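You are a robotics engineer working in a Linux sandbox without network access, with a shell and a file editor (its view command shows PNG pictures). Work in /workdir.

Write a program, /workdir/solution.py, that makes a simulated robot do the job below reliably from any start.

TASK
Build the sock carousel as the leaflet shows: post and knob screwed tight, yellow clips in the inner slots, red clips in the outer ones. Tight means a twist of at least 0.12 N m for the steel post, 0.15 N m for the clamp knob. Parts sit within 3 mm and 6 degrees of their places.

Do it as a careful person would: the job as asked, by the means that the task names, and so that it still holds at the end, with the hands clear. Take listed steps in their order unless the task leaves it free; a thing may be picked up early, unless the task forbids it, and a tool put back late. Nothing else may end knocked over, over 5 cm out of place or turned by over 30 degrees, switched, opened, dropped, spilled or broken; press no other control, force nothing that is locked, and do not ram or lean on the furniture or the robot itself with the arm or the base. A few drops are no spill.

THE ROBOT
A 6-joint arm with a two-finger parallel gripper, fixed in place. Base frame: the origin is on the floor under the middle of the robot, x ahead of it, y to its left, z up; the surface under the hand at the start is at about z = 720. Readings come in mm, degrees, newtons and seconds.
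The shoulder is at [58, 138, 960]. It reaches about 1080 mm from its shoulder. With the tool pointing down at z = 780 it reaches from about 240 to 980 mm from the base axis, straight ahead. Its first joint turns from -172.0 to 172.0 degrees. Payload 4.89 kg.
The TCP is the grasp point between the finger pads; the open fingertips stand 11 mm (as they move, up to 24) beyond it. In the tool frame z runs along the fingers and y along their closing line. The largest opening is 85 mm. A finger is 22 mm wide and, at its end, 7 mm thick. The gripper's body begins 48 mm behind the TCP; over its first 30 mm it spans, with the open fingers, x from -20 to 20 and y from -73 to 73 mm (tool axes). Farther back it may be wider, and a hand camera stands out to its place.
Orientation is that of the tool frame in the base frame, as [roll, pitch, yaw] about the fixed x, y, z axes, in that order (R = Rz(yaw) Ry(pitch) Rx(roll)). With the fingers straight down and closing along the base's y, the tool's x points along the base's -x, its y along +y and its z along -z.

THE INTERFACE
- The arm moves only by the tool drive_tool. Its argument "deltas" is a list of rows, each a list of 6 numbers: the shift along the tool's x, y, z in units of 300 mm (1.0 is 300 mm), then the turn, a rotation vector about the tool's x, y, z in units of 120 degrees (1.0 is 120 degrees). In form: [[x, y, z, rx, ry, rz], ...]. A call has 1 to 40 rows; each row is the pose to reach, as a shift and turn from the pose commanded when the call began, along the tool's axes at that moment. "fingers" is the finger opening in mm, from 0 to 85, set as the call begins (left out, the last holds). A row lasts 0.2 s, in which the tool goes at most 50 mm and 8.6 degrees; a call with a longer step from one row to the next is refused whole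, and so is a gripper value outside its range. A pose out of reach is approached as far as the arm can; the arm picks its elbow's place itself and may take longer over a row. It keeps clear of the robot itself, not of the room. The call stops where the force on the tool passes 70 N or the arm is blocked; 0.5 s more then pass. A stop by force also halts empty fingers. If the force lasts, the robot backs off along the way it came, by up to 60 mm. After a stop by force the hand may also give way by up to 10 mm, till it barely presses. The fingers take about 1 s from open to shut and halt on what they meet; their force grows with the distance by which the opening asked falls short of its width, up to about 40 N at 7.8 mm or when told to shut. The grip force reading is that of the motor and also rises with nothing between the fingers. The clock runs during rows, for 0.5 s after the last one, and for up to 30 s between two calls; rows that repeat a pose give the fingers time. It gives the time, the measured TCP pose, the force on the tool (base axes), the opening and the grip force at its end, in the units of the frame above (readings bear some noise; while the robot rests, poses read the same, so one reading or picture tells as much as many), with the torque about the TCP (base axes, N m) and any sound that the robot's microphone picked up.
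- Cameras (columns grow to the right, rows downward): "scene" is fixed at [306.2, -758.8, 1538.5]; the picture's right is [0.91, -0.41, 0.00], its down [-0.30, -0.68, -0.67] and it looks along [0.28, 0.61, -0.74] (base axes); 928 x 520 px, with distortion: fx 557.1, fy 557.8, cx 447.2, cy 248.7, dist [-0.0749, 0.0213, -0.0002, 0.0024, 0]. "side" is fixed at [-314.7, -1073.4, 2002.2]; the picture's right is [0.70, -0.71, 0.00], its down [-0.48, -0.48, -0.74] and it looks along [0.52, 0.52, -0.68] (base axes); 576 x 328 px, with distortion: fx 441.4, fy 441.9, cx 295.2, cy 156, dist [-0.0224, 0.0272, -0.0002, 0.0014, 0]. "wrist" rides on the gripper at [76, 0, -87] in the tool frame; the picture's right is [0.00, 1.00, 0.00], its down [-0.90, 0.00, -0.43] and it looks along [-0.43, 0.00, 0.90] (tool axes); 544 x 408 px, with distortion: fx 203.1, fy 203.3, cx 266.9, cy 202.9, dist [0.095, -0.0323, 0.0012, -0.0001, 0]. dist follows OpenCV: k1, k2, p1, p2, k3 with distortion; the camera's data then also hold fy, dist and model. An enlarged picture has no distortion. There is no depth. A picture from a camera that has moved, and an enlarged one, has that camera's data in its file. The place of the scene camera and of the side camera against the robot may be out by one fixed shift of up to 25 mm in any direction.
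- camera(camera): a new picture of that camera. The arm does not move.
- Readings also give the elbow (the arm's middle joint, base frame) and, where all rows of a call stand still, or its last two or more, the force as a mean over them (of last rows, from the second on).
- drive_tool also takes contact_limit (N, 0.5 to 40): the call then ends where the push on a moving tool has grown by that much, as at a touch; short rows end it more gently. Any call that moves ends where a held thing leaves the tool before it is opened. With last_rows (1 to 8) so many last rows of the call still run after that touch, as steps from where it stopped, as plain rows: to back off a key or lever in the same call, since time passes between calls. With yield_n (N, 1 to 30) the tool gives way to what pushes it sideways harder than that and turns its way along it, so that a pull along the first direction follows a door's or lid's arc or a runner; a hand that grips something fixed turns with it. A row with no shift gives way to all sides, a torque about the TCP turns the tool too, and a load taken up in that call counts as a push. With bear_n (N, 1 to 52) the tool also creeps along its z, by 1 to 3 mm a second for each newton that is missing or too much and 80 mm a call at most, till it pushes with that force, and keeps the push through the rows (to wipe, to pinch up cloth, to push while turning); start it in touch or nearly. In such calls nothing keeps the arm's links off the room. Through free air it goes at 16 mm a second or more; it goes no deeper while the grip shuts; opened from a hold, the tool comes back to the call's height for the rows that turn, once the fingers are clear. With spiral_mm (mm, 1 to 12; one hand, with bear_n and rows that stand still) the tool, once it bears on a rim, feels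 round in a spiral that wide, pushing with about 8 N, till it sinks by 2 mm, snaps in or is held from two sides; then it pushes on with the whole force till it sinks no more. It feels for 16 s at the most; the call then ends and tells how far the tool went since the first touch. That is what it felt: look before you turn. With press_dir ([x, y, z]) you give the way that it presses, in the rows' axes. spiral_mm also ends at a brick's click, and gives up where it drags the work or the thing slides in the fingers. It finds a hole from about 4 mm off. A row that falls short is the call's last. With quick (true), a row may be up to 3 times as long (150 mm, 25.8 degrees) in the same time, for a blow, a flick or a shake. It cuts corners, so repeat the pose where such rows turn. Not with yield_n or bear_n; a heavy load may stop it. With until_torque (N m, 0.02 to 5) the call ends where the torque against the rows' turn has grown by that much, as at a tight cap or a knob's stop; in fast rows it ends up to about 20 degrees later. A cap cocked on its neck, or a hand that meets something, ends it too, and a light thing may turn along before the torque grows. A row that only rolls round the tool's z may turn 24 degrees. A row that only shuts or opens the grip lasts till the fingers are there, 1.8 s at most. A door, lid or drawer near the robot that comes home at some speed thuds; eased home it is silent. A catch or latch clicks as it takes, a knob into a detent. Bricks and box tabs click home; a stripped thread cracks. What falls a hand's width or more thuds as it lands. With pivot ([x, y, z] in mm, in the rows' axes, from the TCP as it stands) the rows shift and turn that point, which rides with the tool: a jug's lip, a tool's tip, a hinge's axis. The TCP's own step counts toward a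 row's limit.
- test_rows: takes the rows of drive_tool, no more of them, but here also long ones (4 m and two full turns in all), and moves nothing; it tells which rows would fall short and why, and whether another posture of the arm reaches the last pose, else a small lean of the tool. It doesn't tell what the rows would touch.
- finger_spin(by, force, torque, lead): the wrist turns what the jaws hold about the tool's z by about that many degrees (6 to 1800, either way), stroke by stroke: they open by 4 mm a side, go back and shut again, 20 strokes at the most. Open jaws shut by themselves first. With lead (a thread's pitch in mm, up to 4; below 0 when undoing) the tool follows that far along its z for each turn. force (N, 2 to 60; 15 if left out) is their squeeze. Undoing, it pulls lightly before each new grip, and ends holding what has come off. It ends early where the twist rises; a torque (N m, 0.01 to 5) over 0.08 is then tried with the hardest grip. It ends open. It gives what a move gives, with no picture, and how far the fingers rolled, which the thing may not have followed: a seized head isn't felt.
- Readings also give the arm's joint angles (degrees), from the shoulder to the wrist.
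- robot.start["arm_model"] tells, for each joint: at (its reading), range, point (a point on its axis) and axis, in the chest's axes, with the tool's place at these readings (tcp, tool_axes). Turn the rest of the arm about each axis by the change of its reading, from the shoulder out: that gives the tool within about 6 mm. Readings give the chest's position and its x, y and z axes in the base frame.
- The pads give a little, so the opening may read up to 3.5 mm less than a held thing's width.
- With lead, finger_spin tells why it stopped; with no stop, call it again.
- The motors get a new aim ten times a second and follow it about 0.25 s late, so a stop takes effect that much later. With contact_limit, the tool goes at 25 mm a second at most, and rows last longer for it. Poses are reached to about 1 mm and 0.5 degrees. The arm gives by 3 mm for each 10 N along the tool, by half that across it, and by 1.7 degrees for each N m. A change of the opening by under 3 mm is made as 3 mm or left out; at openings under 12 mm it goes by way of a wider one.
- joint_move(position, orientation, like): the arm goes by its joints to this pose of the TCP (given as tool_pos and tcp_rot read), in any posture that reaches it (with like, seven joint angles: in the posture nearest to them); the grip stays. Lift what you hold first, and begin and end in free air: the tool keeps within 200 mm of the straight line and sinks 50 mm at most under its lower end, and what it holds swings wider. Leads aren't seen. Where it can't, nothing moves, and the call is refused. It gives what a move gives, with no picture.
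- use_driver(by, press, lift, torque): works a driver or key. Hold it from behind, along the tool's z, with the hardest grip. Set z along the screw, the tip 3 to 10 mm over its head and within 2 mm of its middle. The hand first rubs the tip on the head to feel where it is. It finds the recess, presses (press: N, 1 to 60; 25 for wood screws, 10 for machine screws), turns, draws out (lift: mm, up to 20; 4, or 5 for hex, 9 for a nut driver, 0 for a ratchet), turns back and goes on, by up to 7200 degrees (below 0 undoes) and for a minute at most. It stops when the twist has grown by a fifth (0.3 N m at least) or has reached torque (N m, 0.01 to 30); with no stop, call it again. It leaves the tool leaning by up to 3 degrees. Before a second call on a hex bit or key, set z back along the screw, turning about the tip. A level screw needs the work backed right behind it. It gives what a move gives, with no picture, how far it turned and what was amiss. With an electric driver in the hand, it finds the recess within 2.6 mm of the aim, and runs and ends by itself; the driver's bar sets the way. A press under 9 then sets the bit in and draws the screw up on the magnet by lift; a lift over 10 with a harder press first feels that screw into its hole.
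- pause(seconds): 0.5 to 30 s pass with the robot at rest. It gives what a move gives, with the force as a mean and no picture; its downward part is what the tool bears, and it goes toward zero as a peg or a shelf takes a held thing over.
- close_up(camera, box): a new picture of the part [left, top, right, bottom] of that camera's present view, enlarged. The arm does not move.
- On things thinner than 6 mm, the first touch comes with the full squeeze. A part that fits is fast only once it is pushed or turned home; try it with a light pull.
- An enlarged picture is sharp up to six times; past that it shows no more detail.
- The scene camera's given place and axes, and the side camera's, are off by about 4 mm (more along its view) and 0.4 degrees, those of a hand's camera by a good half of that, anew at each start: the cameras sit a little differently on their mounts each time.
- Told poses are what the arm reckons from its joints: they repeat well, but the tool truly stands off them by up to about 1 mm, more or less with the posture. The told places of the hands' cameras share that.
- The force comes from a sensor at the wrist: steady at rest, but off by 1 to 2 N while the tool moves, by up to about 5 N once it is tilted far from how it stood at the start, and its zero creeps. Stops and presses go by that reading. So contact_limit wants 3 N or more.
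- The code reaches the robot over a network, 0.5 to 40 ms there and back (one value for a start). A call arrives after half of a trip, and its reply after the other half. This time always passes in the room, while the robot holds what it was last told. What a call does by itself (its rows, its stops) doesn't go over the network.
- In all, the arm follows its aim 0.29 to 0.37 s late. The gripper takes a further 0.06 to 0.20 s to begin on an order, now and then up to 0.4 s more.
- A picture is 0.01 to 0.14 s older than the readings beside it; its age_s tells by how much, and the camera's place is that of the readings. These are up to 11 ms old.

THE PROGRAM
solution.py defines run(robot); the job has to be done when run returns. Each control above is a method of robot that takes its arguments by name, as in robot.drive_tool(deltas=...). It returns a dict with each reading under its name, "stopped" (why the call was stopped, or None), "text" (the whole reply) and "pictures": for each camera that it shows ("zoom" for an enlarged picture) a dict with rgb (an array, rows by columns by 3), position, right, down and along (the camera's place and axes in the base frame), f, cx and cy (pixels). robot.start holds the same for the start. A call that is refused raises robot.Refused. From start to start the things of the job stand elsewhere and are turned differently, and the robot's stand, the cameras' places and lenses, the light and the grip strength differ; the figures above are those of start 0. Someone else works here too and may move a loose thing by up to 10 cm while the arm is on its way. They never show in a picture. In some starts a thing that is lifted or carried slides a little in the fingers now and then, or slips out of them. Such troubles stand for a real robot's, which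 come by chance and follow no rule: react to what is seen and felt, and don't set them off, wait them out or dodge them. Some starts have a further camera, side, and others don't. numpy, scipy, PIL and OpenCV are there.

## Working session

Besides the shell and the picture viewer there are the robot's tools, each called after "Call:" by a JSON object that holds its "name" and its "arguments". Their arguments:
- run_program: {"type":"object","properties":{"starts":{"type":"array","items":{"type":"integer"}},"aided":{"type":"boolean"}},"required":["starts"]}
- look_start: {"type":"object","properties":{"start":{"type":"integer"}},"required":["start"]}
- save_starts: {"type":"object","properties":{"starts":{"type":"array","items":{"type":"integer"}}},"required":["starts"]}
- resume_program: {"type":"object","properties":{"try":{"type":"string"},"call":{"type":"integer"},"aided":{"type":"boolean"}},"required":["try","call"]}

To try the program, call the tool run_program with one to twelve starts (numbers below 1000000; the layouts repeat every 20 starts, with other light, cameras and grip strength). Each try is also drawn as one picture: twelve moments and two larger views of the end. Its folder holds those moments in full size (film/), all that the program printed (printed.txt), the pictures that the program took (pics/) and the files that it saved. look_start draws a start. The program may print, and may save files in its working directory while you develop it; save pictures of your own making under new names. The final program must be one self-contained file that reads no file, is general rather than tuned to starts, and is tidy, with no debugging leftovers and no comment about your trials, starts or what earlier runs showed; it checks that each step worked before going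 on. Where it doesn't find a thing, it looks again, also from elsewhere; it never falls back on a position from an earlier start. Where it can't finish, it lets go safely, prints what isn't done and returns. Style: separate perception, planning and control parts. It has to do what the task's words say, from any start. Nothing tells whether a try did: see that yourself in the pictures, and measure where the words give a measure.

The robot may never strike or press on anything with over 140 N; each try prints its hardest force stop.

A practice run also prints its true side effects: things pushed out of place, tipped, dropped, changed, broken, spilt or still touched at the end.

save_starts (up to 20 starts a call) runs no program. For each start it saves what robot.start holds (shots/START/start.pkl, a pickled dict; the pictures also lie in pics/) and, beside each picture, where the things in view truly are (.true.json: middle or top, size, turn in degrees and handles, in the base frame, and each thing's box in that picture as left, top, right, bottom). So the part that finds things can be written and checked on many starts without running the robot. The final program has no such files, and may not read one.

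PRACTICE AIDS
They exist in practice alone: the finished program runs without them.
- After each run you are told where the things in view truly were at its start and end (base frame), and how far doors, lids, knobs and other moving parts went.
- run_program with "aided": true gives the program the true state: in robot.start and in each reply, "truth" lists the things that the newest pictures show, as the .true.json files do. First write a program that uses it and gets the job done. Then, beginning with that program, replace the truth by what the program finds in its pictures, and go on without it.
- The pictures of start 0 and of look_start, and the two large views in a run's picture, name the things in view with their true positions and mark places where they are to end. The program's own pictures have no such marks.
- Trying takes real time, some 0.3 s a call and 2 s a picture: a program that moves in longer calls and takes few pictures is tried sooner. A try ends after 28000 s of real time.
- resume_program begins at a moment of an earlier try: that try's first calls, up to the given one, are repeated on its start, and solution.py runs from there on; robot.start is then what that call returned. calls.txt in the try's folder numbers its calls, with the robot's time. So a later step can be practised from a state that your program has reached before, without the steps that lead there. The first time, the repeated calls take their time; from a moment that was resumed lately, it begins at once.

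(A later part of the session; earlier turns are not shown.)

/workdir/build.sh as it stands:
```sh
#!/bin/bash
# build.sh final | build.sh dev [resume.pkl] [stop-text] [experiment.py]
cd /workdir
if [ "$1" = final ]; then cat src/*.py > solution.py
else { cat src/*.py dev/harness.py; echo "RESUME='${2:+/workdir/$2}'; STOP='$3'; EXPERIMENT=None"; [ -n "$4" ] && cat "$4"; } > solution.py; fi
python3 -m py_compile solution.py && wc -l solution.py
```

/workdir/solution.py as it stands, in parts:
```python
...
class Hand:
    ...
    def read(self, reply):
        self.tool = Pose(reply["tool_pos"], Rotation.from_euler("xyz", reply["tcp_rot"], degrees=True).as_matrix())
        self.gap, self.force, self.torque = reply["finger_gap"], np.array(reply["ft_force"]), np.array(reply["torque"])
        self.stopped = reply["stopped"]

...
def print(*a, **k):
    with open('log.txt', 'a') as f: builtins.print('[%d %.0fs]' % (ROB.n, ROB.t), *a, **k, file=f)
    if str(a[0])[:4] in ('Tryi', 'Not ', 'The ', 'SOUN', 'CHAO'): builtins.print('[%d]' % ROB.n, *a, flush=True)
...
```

```bash
cd /workdir && sed -n 120,291p src/f_scout.py; sed -n 1,45p src/a_geometry.py
```

```text
            self.world.move_carousel(Pose(shift))

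    def find_turn(self, views):
        """Finds how the hub and what it carries are turned on the post; tells whether that went well."""
        hubs, arms = self.world.all(HUB, fitted=True), self.world.all(ARM, fitted=True)
        if not hubs:
            return True
        hub = hubs[0].pose
        shape = Shape("arms", "white", [(hub.inv() @ arm.pose)(solid) for arm in arms for solid in ARM.solids[:6]]
                      ) if arms else HUB
        best = None
        for turn in sorted(np.arange(-180, 180, 9) if 0 < len(arms) < 5 else np.arange(-36, 36, 9), key=abs):
            guess = hub.turned(turn * Z)
            fit = Fit(shape, guess, views_of(views, shape, guess), (2, 2, 1, 0.5, 0.5, 8), upright(hub.p), reach=12)
            best = fit if best is None or fit.support > best.support else best
            if best.support > 0.75:
                break
        if best.support > 0.4:
            turn = Pose().turned(wrap(best.pose.yaw - hub.yaw) * Z, about=hub.p)
            self.world.move_carousel(turn)
        return best.support > 0.4

    def find_carousel_again(self):
        """Measures the carousel from above, after it has been moved or turned."""
        foot = self.world.all(FOOT)[0]
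        self.look_at(foot.pose(100 * Z), 330)
        self.sight_foot(self.mover.view(foot.pose(FOOT.corners), 20), 0.0)
        if self.world.all(HUB, fitted=True) and not self.find_turn([self.mover.view()]):
            raise Trouble("the arms are not seen")

    def look_at(self, point, distance, yaws=None):
        tool = self.world.viewpoint(point, distance, self.hand.tool, self.hand.gap, yaws, load=self.mover.load)
        if tool is None:
            raise Trouble("there is no place to look from")
        self.mover.travel(tool)

    def calibrate(self):
        """Learns how the camera sits on the hand, from views of the hub from several sides."""
        for hub in self.world.all(HUB):
            outward, views = bearing(hub.middle), []
            for yaw, lean in ((0, -22), (0, 20), (85, 0), (-95, 0)):
                tool = self.world.viewpoint(hub.middle, 175, self.hand.tool, 85, [outward + yaw], (lean, lean - 15))
                if tool is not None:
                    self.mover.travel(tool)
                    views.append(self.hand.view(hub.pose(HUB.corners), 20))
            if len(views) > 2:
                guess = hub.pose.shifted((self.world.level - hub.cloud[:, 2].min()) * Z)
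                fit = Fit(HUB, guess, views, (8, 8, 2.5, 0.2, 0.2, 8), reach=6, calibrate=True)
                if min(edges.matched.mean() if len(edges.offset) else 0 for edges in fit.found) > 0.6:
                    self.lens.correction = self.lens.correction @ fit.mount
                    self.world.level += (fit.middle - guess(HUB.centre))[2]
                    return

    def view_loose(self, thing):
        view = self.mover.view(thing.marks, 10 + 0.2 * thing.look.radius)
        view.blockers = self.world.blockers(thing, view.told.p)
        return view

    def sight(self, thing, earlier=(), must_see=True):
        """Measures a loose thing from where the hand is; if its attitude is in doubt, also from the side and by
        earlier views. Gives the new views."""
        views = [self.view_loose(thing)]
        fit = fit_loose(thing, views)
        in_doubt = fit.support < 0.8 or thing.shape in (ARM, KNOB)
        if in_doubt and (aside := self.world.side_step(self.hand.tool, self.hand.gap)):
            self.hand.move(aside)
            views.insert(0, self.view_loose(thing))
            fit = fit_anyhow(fit, [*earlier, *views], self.world.ground_under(thing))
        if fit.support > 0.55 and fit.seen > 40:
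            thing.pose = fit.pose
        elif must_see or fit.seen > 100:
            self.world.things.remove(thing)
            self.world.doubted.append(thing)
            raise Trouble(f"the {thing.shape.name} is not where it was")
        return views

    def sight_all(self, things):
        """Takes a close look at those of some loose things that are not under the carousel."""
        for thing in things:
            if not self.world.obstacles(thing).overhang(thing.cloud):
                self.look_at(thing.marks.mean(0), 220)
                self.sight(thing, must_see=False)

    def sight_in_hand(self, view=None, floor=-np.inf):
        """Measures how the thing in hand lies between the fingers, but for what is below the floor."""
        mover, view = self.mover, view or self.mover.view_held()
        fit = fit_held(mover.held.shape, mover.held_pose, view, floor)
        is_seen = fit.support > 0.5 and fit.seen > 20
        if is_seen:
            mover.in_hand = view.tool.inv() @ fit.pose
        view.screen_off(mover.held.shape, mover.held_pose)
        return is_seen

    def sight_joint(self, bearer, marks):
        """Measures the part in hand and the one it goes onto in one picture."""
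        held = self.mover.held.shape
        view = self.hand.view(np.vstack([self.mover.held_pose(held.corners), marks]), 8)
        if not self.sight_in_hand(view):
            raise Trouble(f"the {held.name} is not seen in the fingers")
        slacks = {HUB: (1, 1, 0.5, 1, 1, 5), ARM: (1.5, 1.5, 0.7, 0.5, 0.5, 2)}
        slack = slacks.get(bearer.shape, (3, 3, 0.5, 0.2, 0.2, 0))
        fit = self.sight_fitted(view, bearer, slack, 0.65 if bearer.shape is HUB else 0.35)
        if fit is None or bearer.shape is HUB and abs(wrap(fit.pose.yaw - bearer.pose.yaw)) > 20:
            raise Trouble(f"the {bearer.shape.name} is not where it was")
        self.world.settle(bearer, fit.pose)

    def screen_carousel(self, view, thing):
        """Leaves out of a view whatever of the carousel stands higher than a thing."""
        for other in self.world.carousel():
            if other.top > thing.top + 5:
                view.screen_off(other.shape, other.pose, thing.top)

    def sight_foot(self, view, tolerance=1.5):
        foot = self.world.all(FOOT)[0]
        self.screen_carousel(view, foot)
        fit = Fit(FOOT, foot.pose, [view], (6, 6, 0.7, 0.2, 0.2, 0), reach=8)
        if fit.support < 0.35 or fit.seen < 40:
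            raise Trouble("the foot is not where it was")
        self.follow_foot(fit, tolerance)

    def sight_crest(self):
        """Measures the carousel by its uppermost screwed part."""
        crest = self.world.crest()
        slack = 4, 4, 0.7, 0.2, 0.2, 5 * bool(crest.shape.period)
        fit = self.sight_fitted(self.mover.view(crest.marks, 16), crest, slack)
        if fit is None:
            raise Trouble(f"the {crest.shape.name} is not where it was")
        self.world.move_carousel(Pose((fit.middle - crest.pose(fit.shape.centre)) * (1, 1, 0)))

    def sight_fitted(self, view, thing, slack, least=0.35):
        """Measures a part of the carousel."""
        shape, floor = thing.shape, -np.inf
        if shape is POST:
            covered = self.world.all(HUB, fitted=True)
            shape, floor = POST_TOP, covered[0].pose.p[2] + 34 if covered else floor
        elif shape is ARM or shape in CLIP_SLOTS:
            floor = thing.pose.p[2] - (11 if shape is ARM else 0.5)
        self.screen_carousel(view, thing)
        measure = functools.partial(Fit, shape, views=[view], anchor=upright(thing.pose.p, thing.pose.yaw), floor=floor,
                                    rim_trust=5 if shape is HUB else 1)
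        fit = measure(thing.pose, slack=slack, reach=4)
        if fit.support < least + 0.2:
            turns = np.arange(-2, 3) * shape.period / 5 if shape in (HUB, KNOB) else [0]
            fit = best_fit([fit] + [measure(thing.pose.turned(turn * Z), slack=np.multiply(slack, 2), reach=10)
                                    for turn in turns])
        return fit if fit.support > least and fit.seen > 12 else None

    def sits(self, thing, view):
        """The fit of a part that is seen in its place on the carousel, or None; an arm may droop from its peg."""
        view.screen, is_arm = None, thing.shape is ARM
        fit = self.sight_fitted(view, thing, (2, 2, 2, 2, 2 + 2 * is_arm, 3 * bool(thing.shape.period)))
        point = thing.look.centre * (not is_arm)
        return fit if fit is not None and np.linalg.norm(fit.pose(point) - thing.pose(point)) < 5.5 else None

    def confirm(self, thing):
        """Looks at a part on the carousel, from elsewhere too if need be; gives its fit or None."""
        for turn in (None, 70, -140):
            if turn is not None:
                yaws = bearing(-self.hand.tool.R[:, 0]) + turn + np.array([0, 40, -40, 180, 140, -140])
                self.look_at(thing.marks.mean(0), 170, yaws)
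            if (fit := self.sits(thing, self.hand.view(thing.marks))) is not None:
                return fit
        return None

    def inspect(self):
        """Looks the finished carousel over from above; gives the clips that are not in their places."""
        doubtful = [thing for thing in self.world.carousel() if thing.shape in CLIP_SLOTS]
        for turn in (0, 110):
            if doubtful:
                view = self.view_crown(turn)
                doubtful = [thing for thing in doubtful if self.sits(thing, view) is None]
        return [thing for thing in doubtful if self.confirm(thing) is None]
"""Builds the sock carousel: post, hub, five arms, cover, knob, yellow clips, red clips.

Parts: geometry and part models, perception, planning, control, looking, and the job itself.
Lengths are in mm, angles in degrees, forces in N.
"""
import collections
import contextlib
import functools
import itertools

import cv2
import numpy as np
from scipy import ndimage
from scipy.spatial import ConvexHull, cKDTree
from scipy.spatial.transform import Rotation

# ======================================================================================
# Geometry
# ======================================================================================
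X, Y, Z = np.eye(3)


def unit(v):
    return np.asarray(v, float) / max(np.linalg.norm(v), 1e-9)


def wrap(angle, period=360.0):
    return (angle + period / 2) % period - period / 2


def bearing(v):
    return float(np.degrees(np.arctan2(v[1], v[0])))


def heading(angle):
    return np.array([np.cos(np.radians(angle)), np.sin(np.radians(angle)), 0.0])


def angle_between(a, b):
    return float(np.degrees(np.arccos(np.clip(unit(a) @ unit(b), -1, 1))))


def rotation(vector):
    return cv2.Rodrigues(np.radians(np.asarray(vector, float)))[0]
```

```bash
cd /workdir && cat src/c_perception.py
```

```text
# ======================================================================================
# Perception
# ======================================================================================
class Lens:
    """What is learnt about the hand camera: its colour cast and how it truly sits on its mount."""

    def __init__(self):
        self.correction, self.gain, self.table_tone = Pose(), np.ones(3, np.float32), 38.0

    def balance(self, views):
        pixels = np.vstack([view.smooth[::3, ::3].reshape(-1, 3) for view in views])
        pale = pixels[(pixels.min(1) > 0.72 * pixels.max(1)) & (abs(pixels.max(1) - 195) < 52)]
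        if len(pale) > 200:
            self.gain = 1 / np.median(pale / pale.mean(1, keepdims=True), axis=0)
        hue, strength, value = cv2.cvtColor(pixels[None] * self.gain, cv2.COLOR_RGB2HSV)[0].T
        brown = (abs(hue - 30) < 15) & (strength > 0.35) & (value > 60)
        if brown.any():
            self.table_tone = float(np.median((hue + 20 * strength)[brown]))
        for view in views:
            view.shares.clear()

    def share(self, rgb, colour):
        """How well each pixel goes with a colour, from 0 to 1."""
        hue, strength, value = cv2.split(cv2.cvtColor(rgb * self.gain, cv2.COLOR_RGB2HSV))
        hue, tone = np.where(hue > 300, hue - 360, hue), hue + 20 * strength - self.table_tone
        teal = ramp(abs(hue - 172), 55, 35) * ramp(strength, 0.15, 0.28) * ramp(value, 15, 30)
        brown = ramp(abs(hue - 32), 24, 18) * ramp(strength, 0.15, 0.25) * ramp(value, 20, 40)
        yellow = ramp(hue + 30 * strength, 62, 67) * ramp(hue, 36, 42) * ramp(hue, 85, 72) * ramp(value, 35, 55)
        olive = ramp(abs(hue - 55), 19, 15) * ramp(strength, 0.42, 0.52) * ramp(abs(value - 80), 70, 50)
        return {"teal": lambda: teal,
                "white": lambda: ramp(strength, 0.36, 0.2) * ramp(value, 60, 100),
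                "grey": lambda: ramp(strength, 0.45, 0.25),
                "yellow": lambda: yellow * ramp(strength, 0.3, 0.4),
                "dull yellow": lambda: np.max([yellow, ramp(abs(hue - 60), 16, 12), olive], 0)
                * ramp(strength, 0.16, 0.26),
                "red": lambda: ramp(abs(hue - 1), 18, 12) * ramp(strength, 0.32, 0.45) * ramp(value, 35, 55),
                "wood": lambda: brown * ramp(tone, 3.5, 6.5) * ramp(strength, 0.28, 0.36) * (1 - yellow),
                "table": lambda: brown * ramp(strength, 0.26, 0.36) * (1 - yellow)}[colour]()


class View:
    """One enlarged picture of the hand camera, with the hand as it stood."""

    def __init__(self, picture, lens, tool, gap):
        u, _, v = np.linalg.svd(np.column_stack([picture["right"], picture["down"], picture["along"]]))
        self.told, self.lens, self.tool, self.gap = Pose(picture["position"], u @ v), lens, tool, gap
        self.focus, self.centre = picture["f"], np.array([picture["cx"], picture["cy"]])
        self.smooth = cv2.GaussianBlur(np.asarray(picture["rgb"], np.float32), (0, 0), 0.8)
        self.size = np.array(self.smooth.shape[1::-1])
        self.shares, self.screen, self.blockers = {}, None, []

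    @property
    def camera(self):
        return self.told @ self.lens.correction

    def share(self, colour):
        if colour not in self.shares:
            self.shares[colour] = self.lens.share(self.smooth, colour).astype(np.float32)
        return self.shares[colour]

    def project(self, points, camera=None):
        seen = (camera or self.camera).inv()(points)
        return seen[..., :2] / np.maximum(seen[..., 2:], 5.0) * self.focus + self.centre

    def shows(self, points, camera=None, border=4):
        """Which points lie in the picture, and not behind the fingers or anything else that is known to hide them."""
        pixels = self.project(points, camera)
        shown = ((pixels > border) & (pixels < self.size - border - 1)).all(1)
        if self.screen is not None:
            column, row = np.clip(np.round(pixels), 0, self.size - 1).astype(int).T
            shown &= self.screen[row, column] == 0
        for thing in self.blockers:
            shown &= ~thing.hides(self.told.p, points)
        return shown & ~behind_hand(self.tool.inv()(points), self.gap)

    def outlines(self, shape, pose, camera=None, above=-np.inf):
        """The mask of a thing in this picture, and the corners that bound each of its solids."""
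        mask, loops = np.zeros(self.size[::-1], np.uint8), []
        for solid in shape.solids:
            points = np.maximum(pose(solid), (-np.inf, -np.inf, above))
            pixels = np.clip(self.project(points, camera), -5000, 5000)
            order = cv2.convexHull(pixels.astype(np.float32), returnPoints=False)[:, 0]
            cv2.fillConvexPoly(mask, np.round(pixels[order] * 16).astype(np.int32), 1, shift=4)
            loops.append(points[order])
        return mask, loops

    def screen_off(self, shape, pose, above=-np.inf):
        """Leaves out the pixels that a nearer thing covers, or its part above a height."""
        mask = cv2.dilate(self.outlines(shape, pose, above=above)[0], np.ones((7, 7), np.uint8))
        self.screen = mask if self.screen is None else self.screen | mask

    def sample(self, image, pixels):
        pixels = pixels.astype(np.float32)
        return cv2.remap(image, pixels[..., 0], pixels[..., 1], cv2.INTER_LINEAR, borderMode=cv2.BORDER_REPLICATE)


class Edges:
    """Points on a thing's outline and rims in one view, and how far off the picture's edges lie from them."""

    def __init__(self, view, camera, shape, colour, pose, span, floor):
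        self.camera = camera
        mask, loops = view.outlines(shape, pose, camera)
        facing = unit(camera.p - pose(shape.centre)) @ pose.R[:, 2]
        rims = [pose(rim) for rim in shape.rims if facing * np.sign(rim[0, 2] - shape.centre[2]) > 0.3]
        spots = [self.spread(view, loop, number >= len(loops)) for number, loop in enumerate(loops + rims)]
        points, normals, on_rim = (np.concatenate(column) for column in zip(*spots))
        pixels = view.project(points, camera)
        column, row = np.clip(np.round(pixels + 2.2 * normals), 0, view.size - 1).astype(int).T
        keep = (on_rim | (mask[row, column] == 0)) & view.shows(points, camera) & (points[:, 2] > floor)
        self.points, self.pixels, self.normals, self.on_rim = points[keep], pixels[keep], normals[keep], on_rim[keep]
        self.offset = self.weight = self.inside = self.blended = np.zeros(0)
        seen = camera.inv()(self.points)
        if keep.any():
            self.search(view, colour, np.clip(span * view.focus / np.linalg.norm(seen, axis=1, keepdims=True), 2.5, 50))
        across = np.column_stack([self.normals, -(self.normals * seen[:, :2]).sum(1) / seen[:, 2]])
        self.pull = (across * view.focus / seen[:, 2:]) @ camera.R.T

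    def spread(self, view, loop, is_rim):
        """Evenly spaced points round a loop, with normals that point away from the material."""
        pixels = np.clip(view.project(loop, self.camera), -5000, 5000)
        sides = np.roll(pixels, -1, 0) - pixels
        lengths = np.linalg.norm(sides, axis=1) + 1e-9
        marks = np.arange(1.0, lengths.sum(), max(4.0, lengths.sum() / 200))
        side = np.searchsorted(np.cumsum(lengths), marks)
        share = 1 - (np.cumsum(lengths)[side] - marks) / lengths[side]
        normals = (sides[:, ::-1] * (1, -1) / lengths[:, None])[side]
        normals *= np.sign((normals * (pixels[side] - pixels.mean(0))).sum(1, keepdims=True)) * (-1 if is_rim else 1)
        return loop[side] + share[:, None] * (np.roll(loop, -1, 0) - loop)[side], normals, np.full(len(side), is_rim)

    def search(self, view, colour, reach):
        """Finds the likeliest edge of the colour along each normal, within a reach in pixels."""
        step = 0.5 if reach.max() < 8 else 1.0
        one, count = int(1 / step), int((reach.max() + 2.5) / step)
        along = np.arange(-count, count + 1) * step
        line = self.pixels[:, None] + along[:, None] * self.normals[:, None]
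        rgb = view.sample(view.smooth, line)
        drop = np.roll(rgb, one, 1) - np.roll(rgb, -one, 1)
        slope = np.linalg.norm(drop, axis=2)
        inside, outside = np.ones_like(slope), np.zeros_like(slope)
        if colour != MIRROR:
            share = view.sample(view.share(colour), line)
            slope[self.on_rim] = np.maximum(drop[self.on_rim].sum(2), 0) / 1.7
            inside, outside = np.roll(share, 2 * one, 1), np.roll(share, -2 * one, 1) * ~self.on_rim[:, None]
        before, after = np.roll(slope, 1, 1), np.roll(slope, -1, 1)
        score = ramp(slope, 3, 22) * inside * (1 - 0.75 * outside) * (slope >= before) * (slope >= after)
        best = np.argmax(score * np.exp(-0.5 * (along / reach) ** 2) * (abs(along) <= reach), axis=1)
        at = np.arange(len(best)), best
        bend = np.minimum(before[at] - 2 * slope[at] + after[at], -1e-6)
        self.offset = along[best] + step * np.clip(0.5 * (before[at] - after[at]) / bend, -1, 1)
        self.weight = score[at] * (abs(along[best]) <= reach[:, 0])
        self.inside, self.blended = inside[:, count], (inside * outside)[:, count]

    def motion(self, frame):
        """How the points move along their normals, per mm and degree of a shift and turn in a frame."""
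        lever = np.radians(np.cross(self.points - frame.p, self.pull))
        return np.hstack([self.pull @ frame.R, lever @ frame.R])

    @property
    def matched(self):
        return (self.weight > 0.15) & (abs(self.offset) < 1.5)

    @property
    def lopsidedness(self):
        return np.linalg.norm(self.normals[self.matched].mean(0) - self.normals.mean(0)) if self.matched.any() else 1.0


class Fit(Thing):
    """The pose that best lays a shape's edges onto those of some views.

    slack says how far the guess may be off (three shifts, three turns) in the anchor's frame, reach how far
    edges are looked for; what lies below floor is hidden, and rim_trust weighs rims against the outline.
    seen is the length of the outline in view, support the share of it that was found (less if all lies on one
    side), and merit ranks rival fits to the same views.
    """
    MOUNT_SLACK = np.array([2.0, 2.0, 2.5, 0.25, 0.25, 0.25])
    ARM_SLACK = 0.3
    UNEVENLY_LIT = {"white": "grey", "yellow": "dull yellow"}

    def __init__(self, shape, guess, views, slack, anchor=None, reach=6.0, floor=-np.inf, calibrate=False,
                 shaded=False, rim_trust=1.0):
        super().__init__(shape, guess)
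        self.rim_trust = rim_trust
        self.colour = self.UNEVENLY_LIT.get(shape.colour, shape.colour) if shaded else shape.colour
        self.views, self.floor, self.anchor = views, floor, anchor or level_frame(shape, guess)
        self.mount, self.cameras = Pose(), [view.camera for view in views]
        loose = np.repeat([self.ARM_SLACK] * (len(views) - 1) + [self.ARM_SLACK if calibrate else 0.0], 3)
        self.slack = np.maximum(np.concatenate([slack, self.MOUNT_SLACK * calibrate, loose]), 1e-3)
        self.moved = np.zeros(len(self.slack))
        for span in np.geomspace(max(reach, 1.0), 0.5, 5 + int(reach > 4) + int(reach > 10)):
            self.improve(self.edges(span))
        self.found = self.edges(0.5)
        self.seen = sum(len(edges.offset) for edges in self.found)
        matched = sum(edges.matched.sum() for edges in self.found)
        unclear = sum((edges.blended * ~edges.matched).sum() for edges in self.found)
        missed = self.seen - matched - 0.6 * unclear
        self.support, self.merit = matched / (matched + missed + 3), matched - 1.5 * missed
        self.support *= 1 - 0.5 * ramp(min(edges.lopsidedness for edges in self.found), 0.45, 0.8)

    def edges(self, span):
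        return [Edges(view, camera, self.shape, self.colour, self.pose, span, self.floor)
                for view, camera in zip(self.views, self.cameras)]

    def improve(self, found):
        rows = []
        for number, edges in enumerate(found):
            block = np.zeros((len(edges.offset), len(self.slack)))
            block[:, :6], block[:, 6:12] = edges.motion(self.anchor), -edges.motion(edges.camera)
            block[:, 12 + 3 * number:15 + 3 * number] = block[:, 6:9]
            rows.append(block)
        rows = np.vstack(rows)
        offset, trust, on_rim = (np.concatenate([getattr(edges, key) for edges in found])
                                 for key in ("offset", "weight", "on_rim"))
        if trust.sum() < 2:
            return
        trust = trust * np.where(on_rim, self.rim_trust, 1)
        step, widest = np.zeros(len(self.slack)), max(np.percentile(abs(offset[trust > 0]), 80), 1.0)
        for scale in np.geomspace(1.5 * widest, max(widest / 3, 0.9), 4):
            weight = trust / (1 + ((offset - rows @ step) / scale) ** 2) ** 2 / (1 + 0.5 * scale) ** 2
            step = np.linalg.solve(rows.T @ (rows * weight[:, None]) + np.diag(self.slack ** -2),
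                                   rows.T @ (weight * offset) - self.moved / self.slack ** 2)
        self.moved += step
        self.pose = self.anchor @ twist(step) @ self.anchor.inv() @ self.pose
        self.anchor = self.anchor.shifted(self.anchor.R @ step[:3])
        self.mount = self.mount @ twist(step[6:12])
        self.cameras = [camera @ twist(step[6:12]) @ Pose(shift)
                        for camera, shift in zip(self.cameras, step[12:].reshape(-1, 3))]


def best_fit(fits):
    return max(fits, key=lambda fit: fit.merit, default=None)


def level_frame(shape, pose):
    """A level frame in the middle of a thing, with x under the thing's own x."""
    return upright(pose(shape.centre), pose.yaw)


class Plan:
    """The views of a survey, laid onto level planes and seen from straight above."""
    CELL = 2.5

    def __init__(self, views, level, middle, radius):
        self.views, self.level, self.maps = views, level, {}
        steps = np.arange(-radius, radius, self.CELL)
        self.grid = np.stack(np.meshgrid(middle[0] + steps, middle[1] + steps), -1)

    def map(self, colour, height):
        """The colour's share on a plane, from the view that looks most steeply; NaN where none shows it."""
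        height = 10 * round(height / 10)
        if (colour, height) not in self.maps:
            points = np.dstack([self.grid, np.full(self.grid.shape[:2], self.level + height)])
            result, steepest = np.full(points.shape[:2], np.nan, np.float32), np.zeros(points.shape[:2])
            for view in self.views:
                pixels, rays = view.project(points), view.camera.p - points
                steep = rays[..., 2] / np.linalg.norm(rays, axis=2)
                better = ((pixels > 1) & (pixels < view.size - 2)).all(2) & (steep > steepest)
                better[better] = view.shows(points[better], border=1)
                result[better], steepest[better] = view.sample(view.share(colour), pixels)[better], steep[better]
            self.maps[colour, height] = result
        return self.maps[colour, height]

    def stencil(self, shape, pose):
        """A filter that answers 1 to the shape's plan on an empty ground."""
        half = int(np.linalg.norm(pose(shape.corners)[:, :2], axis=1).max() / self.CELL) + 7
        inner = np.zeros((2 * half + 1, 2 * half + 1), np.uint8)
        for solid in shape.solids:
            hull = cv2.convexHull((pose(solid)[:, :2] / self.CELL + half).astype(np.float32))
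            cv2.fillConvexPoly(inner, np.round(hull * 16).astype(np.int32), 1, shift=4)
        away = ndimage.distance_transform_edt(~ndimage.binary_fill_holes(inner)) * self.CELL
        ring = (away > 5) & (away < 15)
        return (inner / inner.sum() - ring / ring.sum()).astype(np.float32)

    def spots(self, shape, rest, allowed, count, least=0.25):
        """The likeliest poses of a shape that rests in a given way."""
        heights = rest(shape.corners)[:, 2]
        shares = np.nan_to_num(self.map(shape.colour, heights.min() if shape is POST_TOP else 0.85 * heights.max()))
        standing, step = shape.is_round and abs(rest.R[2, 2]) > 0.99, np.clip(700 / shape.radius, 5, 20)
        yaws = [0] if standing else np.arange(0, 360 if shape is POST_GLEAM else 180, step)
        scores = np.stack([cv2.filter2D(shares, -1, self.stencil(shape, upright((0, 0, 0), yaw) @ rest),
                                        borderType=cv2.BORDER_CONSTANT) for yaw in yaws])
        score = scores.max(0) * allowed
        apart = int(max(11, 0.5 * shape.radius / self.CELL))
        peaks = np.argwhere((score == ndimage.maximum_filter(score, apart)) & (score > least))
        peaks = sorted(map(tuple, peaks), key=lambda peak: -score[peak])[:count]
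        return [upright((*self.grid[peak], self.level), yaws[scores[(slice(None), *peak)].argmax()]) for peak in peaks]

    def at(self, mask, point):
        cell = np.clip(np.round((point[:2] - self.grid[0, 0]) / self.CELL).astype(int), 0, len(self.grid) - 1)
        return mask[cell[1], cell[0]]

    def table(self):
        """The outline of the table top, as far as it is seen."""
        brown = ndimage.binary_opening(self.map("table", 0) > 0.5, iterations=6)
        labels, count = ndimage.label(brown)
        if not count:
            return None
        points = self.grid[labels == np.bincount(labels[brown]).argmax()]
        return cv2.convexHull(points.astype(np.float32))[:, 0]

    def within(self, outline, margin):
        mask = np.zeros(self.grid.shape[:2], np.uint8)
        cv2.fillConvexPoly(mask, np.round((outline - self.grid[0, 0]) / self.CELL).astype(np.int32), 1)
        return ndimage.distance_transform_edt(mask) * self.CELL > margin

    def covered(self, things):
        mask = np.zeros(self.grid.shape[:2], np.uint8)
        for thing in things:
            if thing.middle[2] < self.level + 100:
                corners = (thing.pose(thing.shape.corners)[:, :2] - self.grid[0, 0]) / self.CELL
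                cv2.fillConvexPoly(mask, cv2.convexHull(np.round(corners).astype(np.int32)), 1)
        return mask > 0

    def leaflet(self, table):
        """The leaflet's pose, from the long straight edge on which it stands."""
        brown = self.map("table", 0) > 0.5
        sheet = ndimage.binary_opening(ndimage.binary_closing(self.map("white", 0) > 0.5, iterations=2), iterations=8)
        edge = self.grid[sheet & ndimage.binary_dilation(brown, iterations=2) & self.within(table, 25)]
        best = 80, None
        for yaw in np.arange(-50, 50, 0.5):
            local = edge @ rotation(yaw * Z)[:2, :2]
            depth = densest(local[:, 0], 7)
            row = local[abs(local[:, 0] - depth) < 3.6, 1]
            row = row[abs(row - densest(row, 440)) < 221]
            if len(row) > best[0]:
                middle = depth * heading(yaw) + np.percentile(row, [1, 99]).mean() * heading(yaw + 90)
                best = len(row), upright(middle + self.level * Z, yaw)
        return best[1]


def densest(values, width):
    """The middle of the window that holds the most values."""
    values = np.sort(values)
    if not len(values):
        return 0.0
    return values[np.argmax(np.searchsorted(values, values + width) - np.arange(len(values)))] + width / 2


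def views_of(views, shape, pose, count=2):
    """The views that show the most of a thing, the best one last."""
    def worth(view):
        ray = view.camera.p - pose(shape.centre)
        return view.shows(pose(shape.corners)).mean() ** 2 * unit(ray)[2] * view.focus / np.linalg.norm(ray)

    best = sorted(views, key=worth)[-count:]
    return [view for view in best if worth(view) >= 0.25 * worth(best[-1])]


def resting_poses(shape, spot, rests):
    """The poses of a thing on a spot, over some ways to rest and the turns that look alike from afar."""
    return [spot @ upright((0, 0, 0), turn) @ rest for rest in rests
            for turn in (shape.trials if rest.tilt < 15 else (0, 90, 180, 270) if shape.radius < 35 else (0, 180))]


def fit_resting(shape, spot, rests, views):
    """The best fit of a thing near a spot; a part that is long, or not well matched, may be propped up."""
    views = views_of(views, shape, spot @ rests[0])
    floor = spot.p[2] + RACK_TOP if rests[0] is IN_RACK else -np.inf

    def best(lifts, slack):
        fits = [Fit(shape, guess, views, slack, reach=10, floor=floor)
                for lift in lifts for guess in resting_poses(shape, spot.shifted(lift * Z), rests)]
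        return best_fit([fit for fit in fits if fit.cloud[:, 2].min() > spot.p[2] - 9] or fits)

    if shape in (ARM, POST_GLEAM):
        return best((0, 18), (15, 15, 15, 2, 12, 15) if shape is ARM else (15, 15, 15, 10, 10, 15))
    fit = best([0], (15, 15, 1, 0.5, 0.5, 15))
    if 0.2 < fit.support < 0.7 and shape in PARTS and rests[0] is not IN_RACK:
        return best_fit([fit, best((8, 30), (15, 15, 12, 10, 10, 15))])
    return fit


def fit_loose(thing, views):
    """A new measure of a loose thing, near where it was seen."""
    shape, pose = thing.look, thing.pose
    floor = pose.p[2] - IN_RACK.p[2] + RACK_TOP if shape in CLIP_SLOTS and pose.tilt < 30 else -np.inf
    slack = (8, 8, 4, 2, 4, 8) if shape is ARM else (8, 8, 1.5, 1, 1, 8 * bool(shape.period or pose.tilt > 30))
    measure = functools.partial(Fit, shape, views=views, slack=slack, floor=floor, shaded=shape is COVER)
    best = measure(pose, reach=7)
    if best.support < 0.85:
        guesses = [pose.turned(turn * pose.R[:, 2], about=thing.middle) for turn in shape.trials]
        best = best_fit([best] + [measure(guess, reach=12) for guess in guesses])
    return best


def fit_anyhow(first, views, level):
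    """Goes on from a first fit, with views from two sides, to a thing that may lie any way up and on anything."""
    shape, pose = first.shape, first.pose
    if shape is ARM:
        guesses = [pose @ Pose().turned(roll * X, about=-5 * Z) for roll in range(30, 360, 30)]
        guesses += [guess.turned(180 * Z, about=first.middle) for guess in guesses[2::3] + [pose]]
    else:
        rests = [rest for rest in shape.rests if rest is not IN_RACK]
        guesses = [guess for lift in (0, FOOT_TOP)
                   for guess in resting_poses(shape, upright((*first.middle[:2], level + lift), pose.yaw), rests)]
    fits = [Fit(shape, guess, views, (12, 12, 12, 12, 12, 12), reach=12) for guess in guesses]
    again = [Fit(shape, pose, views, np.repeat(slack, 3), reach=reach, floor=first.floor)
             for slack, reach in (((2, 1), 1), ((10, 8), 5), ((10, 8), 14))]
    best = best_fit(again + [fit for fit in fits if fit.cloud[:, 2].min() > level - 6])
    return best if best.merit > best_fit(again).merit + 0.03 * best.seen else best_fit(again)


def fit_held(shape, guess, view, floor):
    """The fit of a thing between the fingers, where it may have slid down, swung or sit off the middle."""
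    pads = view.tool @ Pose((finger_tip(view.gap) - 8) * Z)
    across = pads.R[:, 1]
    slack = np.array((3, 0.7, 3, 0.7, 3, 4 * bool(shape.period) if shape.is_round else 0.7))
    kept = Fit(shape, guess, [view], slack, pads, 4, floor, shaded=True)
    if kept.support > 0.8:
        return kept
    guesses = [guess.shifted(slide * (across[2] * across - Z)).turned(swing * across, about=pads.p)
               for slide in (0, 6, 13, 21) + (30, 40) * (shape is POST)
               for swing in (0, 8, -8, 16, -16, 26, -26, 38, -38)]
    guesses += [guess.shifted(aside * across) for aside in (-2, 2)]
    slid = max((Fit(shape, other, [view], 1.5 * slack, pads, 6, floor, shaded=True) for other in guesses),
               key=lambda fit: fit.merit - 0.25 * angle_between(fit.pose.R[:, 2], guess.R[:, 2]))
    return slid if slid.merit > kept.merit + 0.15 * kept.seen and slid.support > 0.75 else kept


def detect(plan, shape, rests, allowed, count, known=(), least=0.45, doubted=(), former=()):
    """Up to count fits of different things of one shape, none of them where a known thing of that colour is."""
    taken = [thing for thing in known if thing.shape.colour == shape.colour.replace("grey", "white")]
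    racks, feet = ([thing for thing in known if thing.shape is kind] for kind in (RACK, FOOT))
    fits = [fit_resting(shape, thing.pose, [Pose()], plan.views) for thing in former]
    for rest in rests[::2] if shape is ARM else rests:
        for spot in plan.spots(shape, rest, allowed & ~plan.covered(taken), count + 3):
            is_on_foot = shape in PARTS and any(spot.apart(foot.pose)[0] < FOOT_RADIUS for foot in feet)
            fits.append(fit_resting(shape, spot.shifted(is_on_foot * FOOT_TOP * Z), rests if shape is ARM else [rest],
                                    plan.views))
    for fit in fits:
        if fit.floor > -np.inf and not any(box_distance(rack.pose.inv()(fit.cloud), RACK.boxes) < 0 for rack in racks):
            fit.support -= 0.2
    chosen = []
    for fit in ranked(fits, doubted):
        in_view = max(view.shows(fit.cloud[::5]).mean() for view in fit.views) > 0.5 and fit.seen > 24
        is_free = plan.at(allowed, fit.middle) and not any(overlap(fit, other) for other in chosen + taken)
        if in_view and is_free and fit.support > least:
            chosen.append(fit)
    return chosen[:count]


def detect_post(plan, allowed, known, doubted, anywhere):
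    """The post: in a stand if no view tells against that, or else standing or lying anywhere."""
    guesses = [upright(stand.pose.p) @ IN_STAND for stand in known if stand.shape is STAND]
    fits = [Fit(POST_TOP, guess, views_of(plan.views, POST_TOP, guess), (5, 5, 1, 0.5, 0.5, 0), reach=8)
            for guess in guesses]
    fits = [fit for fit in fits
            if fit.support > 0.35 or fit.seen < 20 and not any(overlap(fit, other) for other in doubted)]
    if anywhere and not fits:
        fits = [fit for look in (POST_TOP, POST_GLEAM)
                for fit in detect(plan, look, look.rests, allowed, 1, known, 0.5, doubted)]
    return ranked(fits, doubted)[:1]


def ranked(fits, doubted):
    """The likeliest first; those in a place where a close look has found nothing come late."""
    return sorted(fits, key=lambda fit: 0.3 * any(overlap(fit, other) for other in doubted) - fit.support)


def overlap(one, other):
    """Whether two sightings claim the same room."""
    apart = cKDTree(other.cloud).query(one.cloud[::3])[0]
    return (apart < 7).mean() > 0.35
```

```bash
cd /workdir && ./build.sh final && grep -n -i -E "open\(|pickle|truth|debug|todo|import (os|sys|time)|start ?[0-9]|trial[^s]|print\(" solution.py; python3 -m pyflakes solution.py 2>/dev/null | head; python3 - <<'E'
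import ast,re,collections
s=open('/workdir/solution.py').read(); t=ast.parse(s)
names=[n.name for n in ast.walk(t) if isinstance(n,(ast.FunctionDef,ast.ClassDef))]+[x.id for n in t.body if isinstance(n,ast.Assign) for tg in n.targets for x in ast.walk(tg) if isinstance(x,ast.Name)]
print('unused:',[n for n in set(names) if len(re.findall(r'\b'+n+r'\b',s))<2 and not n.startswith('__')])
E
md5sum solution.py
```

```text
2216 solution.py
1122:    def is_open(self, ceiling=np.inf):
1210:        if total > self.REGRIP_COST + 6 and source.is_open():
1223:        for rank, rest in enumerate(LAYOVERS[shape] + shape.rests if source.is_open() else ()):
1262:        return obstacles.overhang(thing.cloud) or not Stance(thing.shape, [thing.pose], obstacles).is_open(7)
1900:                print(f"Trying again, since {trouble}.")
1931:        print("Not done: " + ", ".join(f"{name} ({count})" for name, count in left.items()) if left
unused: ['run']
60cd3144c1d9b6d1adf70712e659a9ed  solution.py
```

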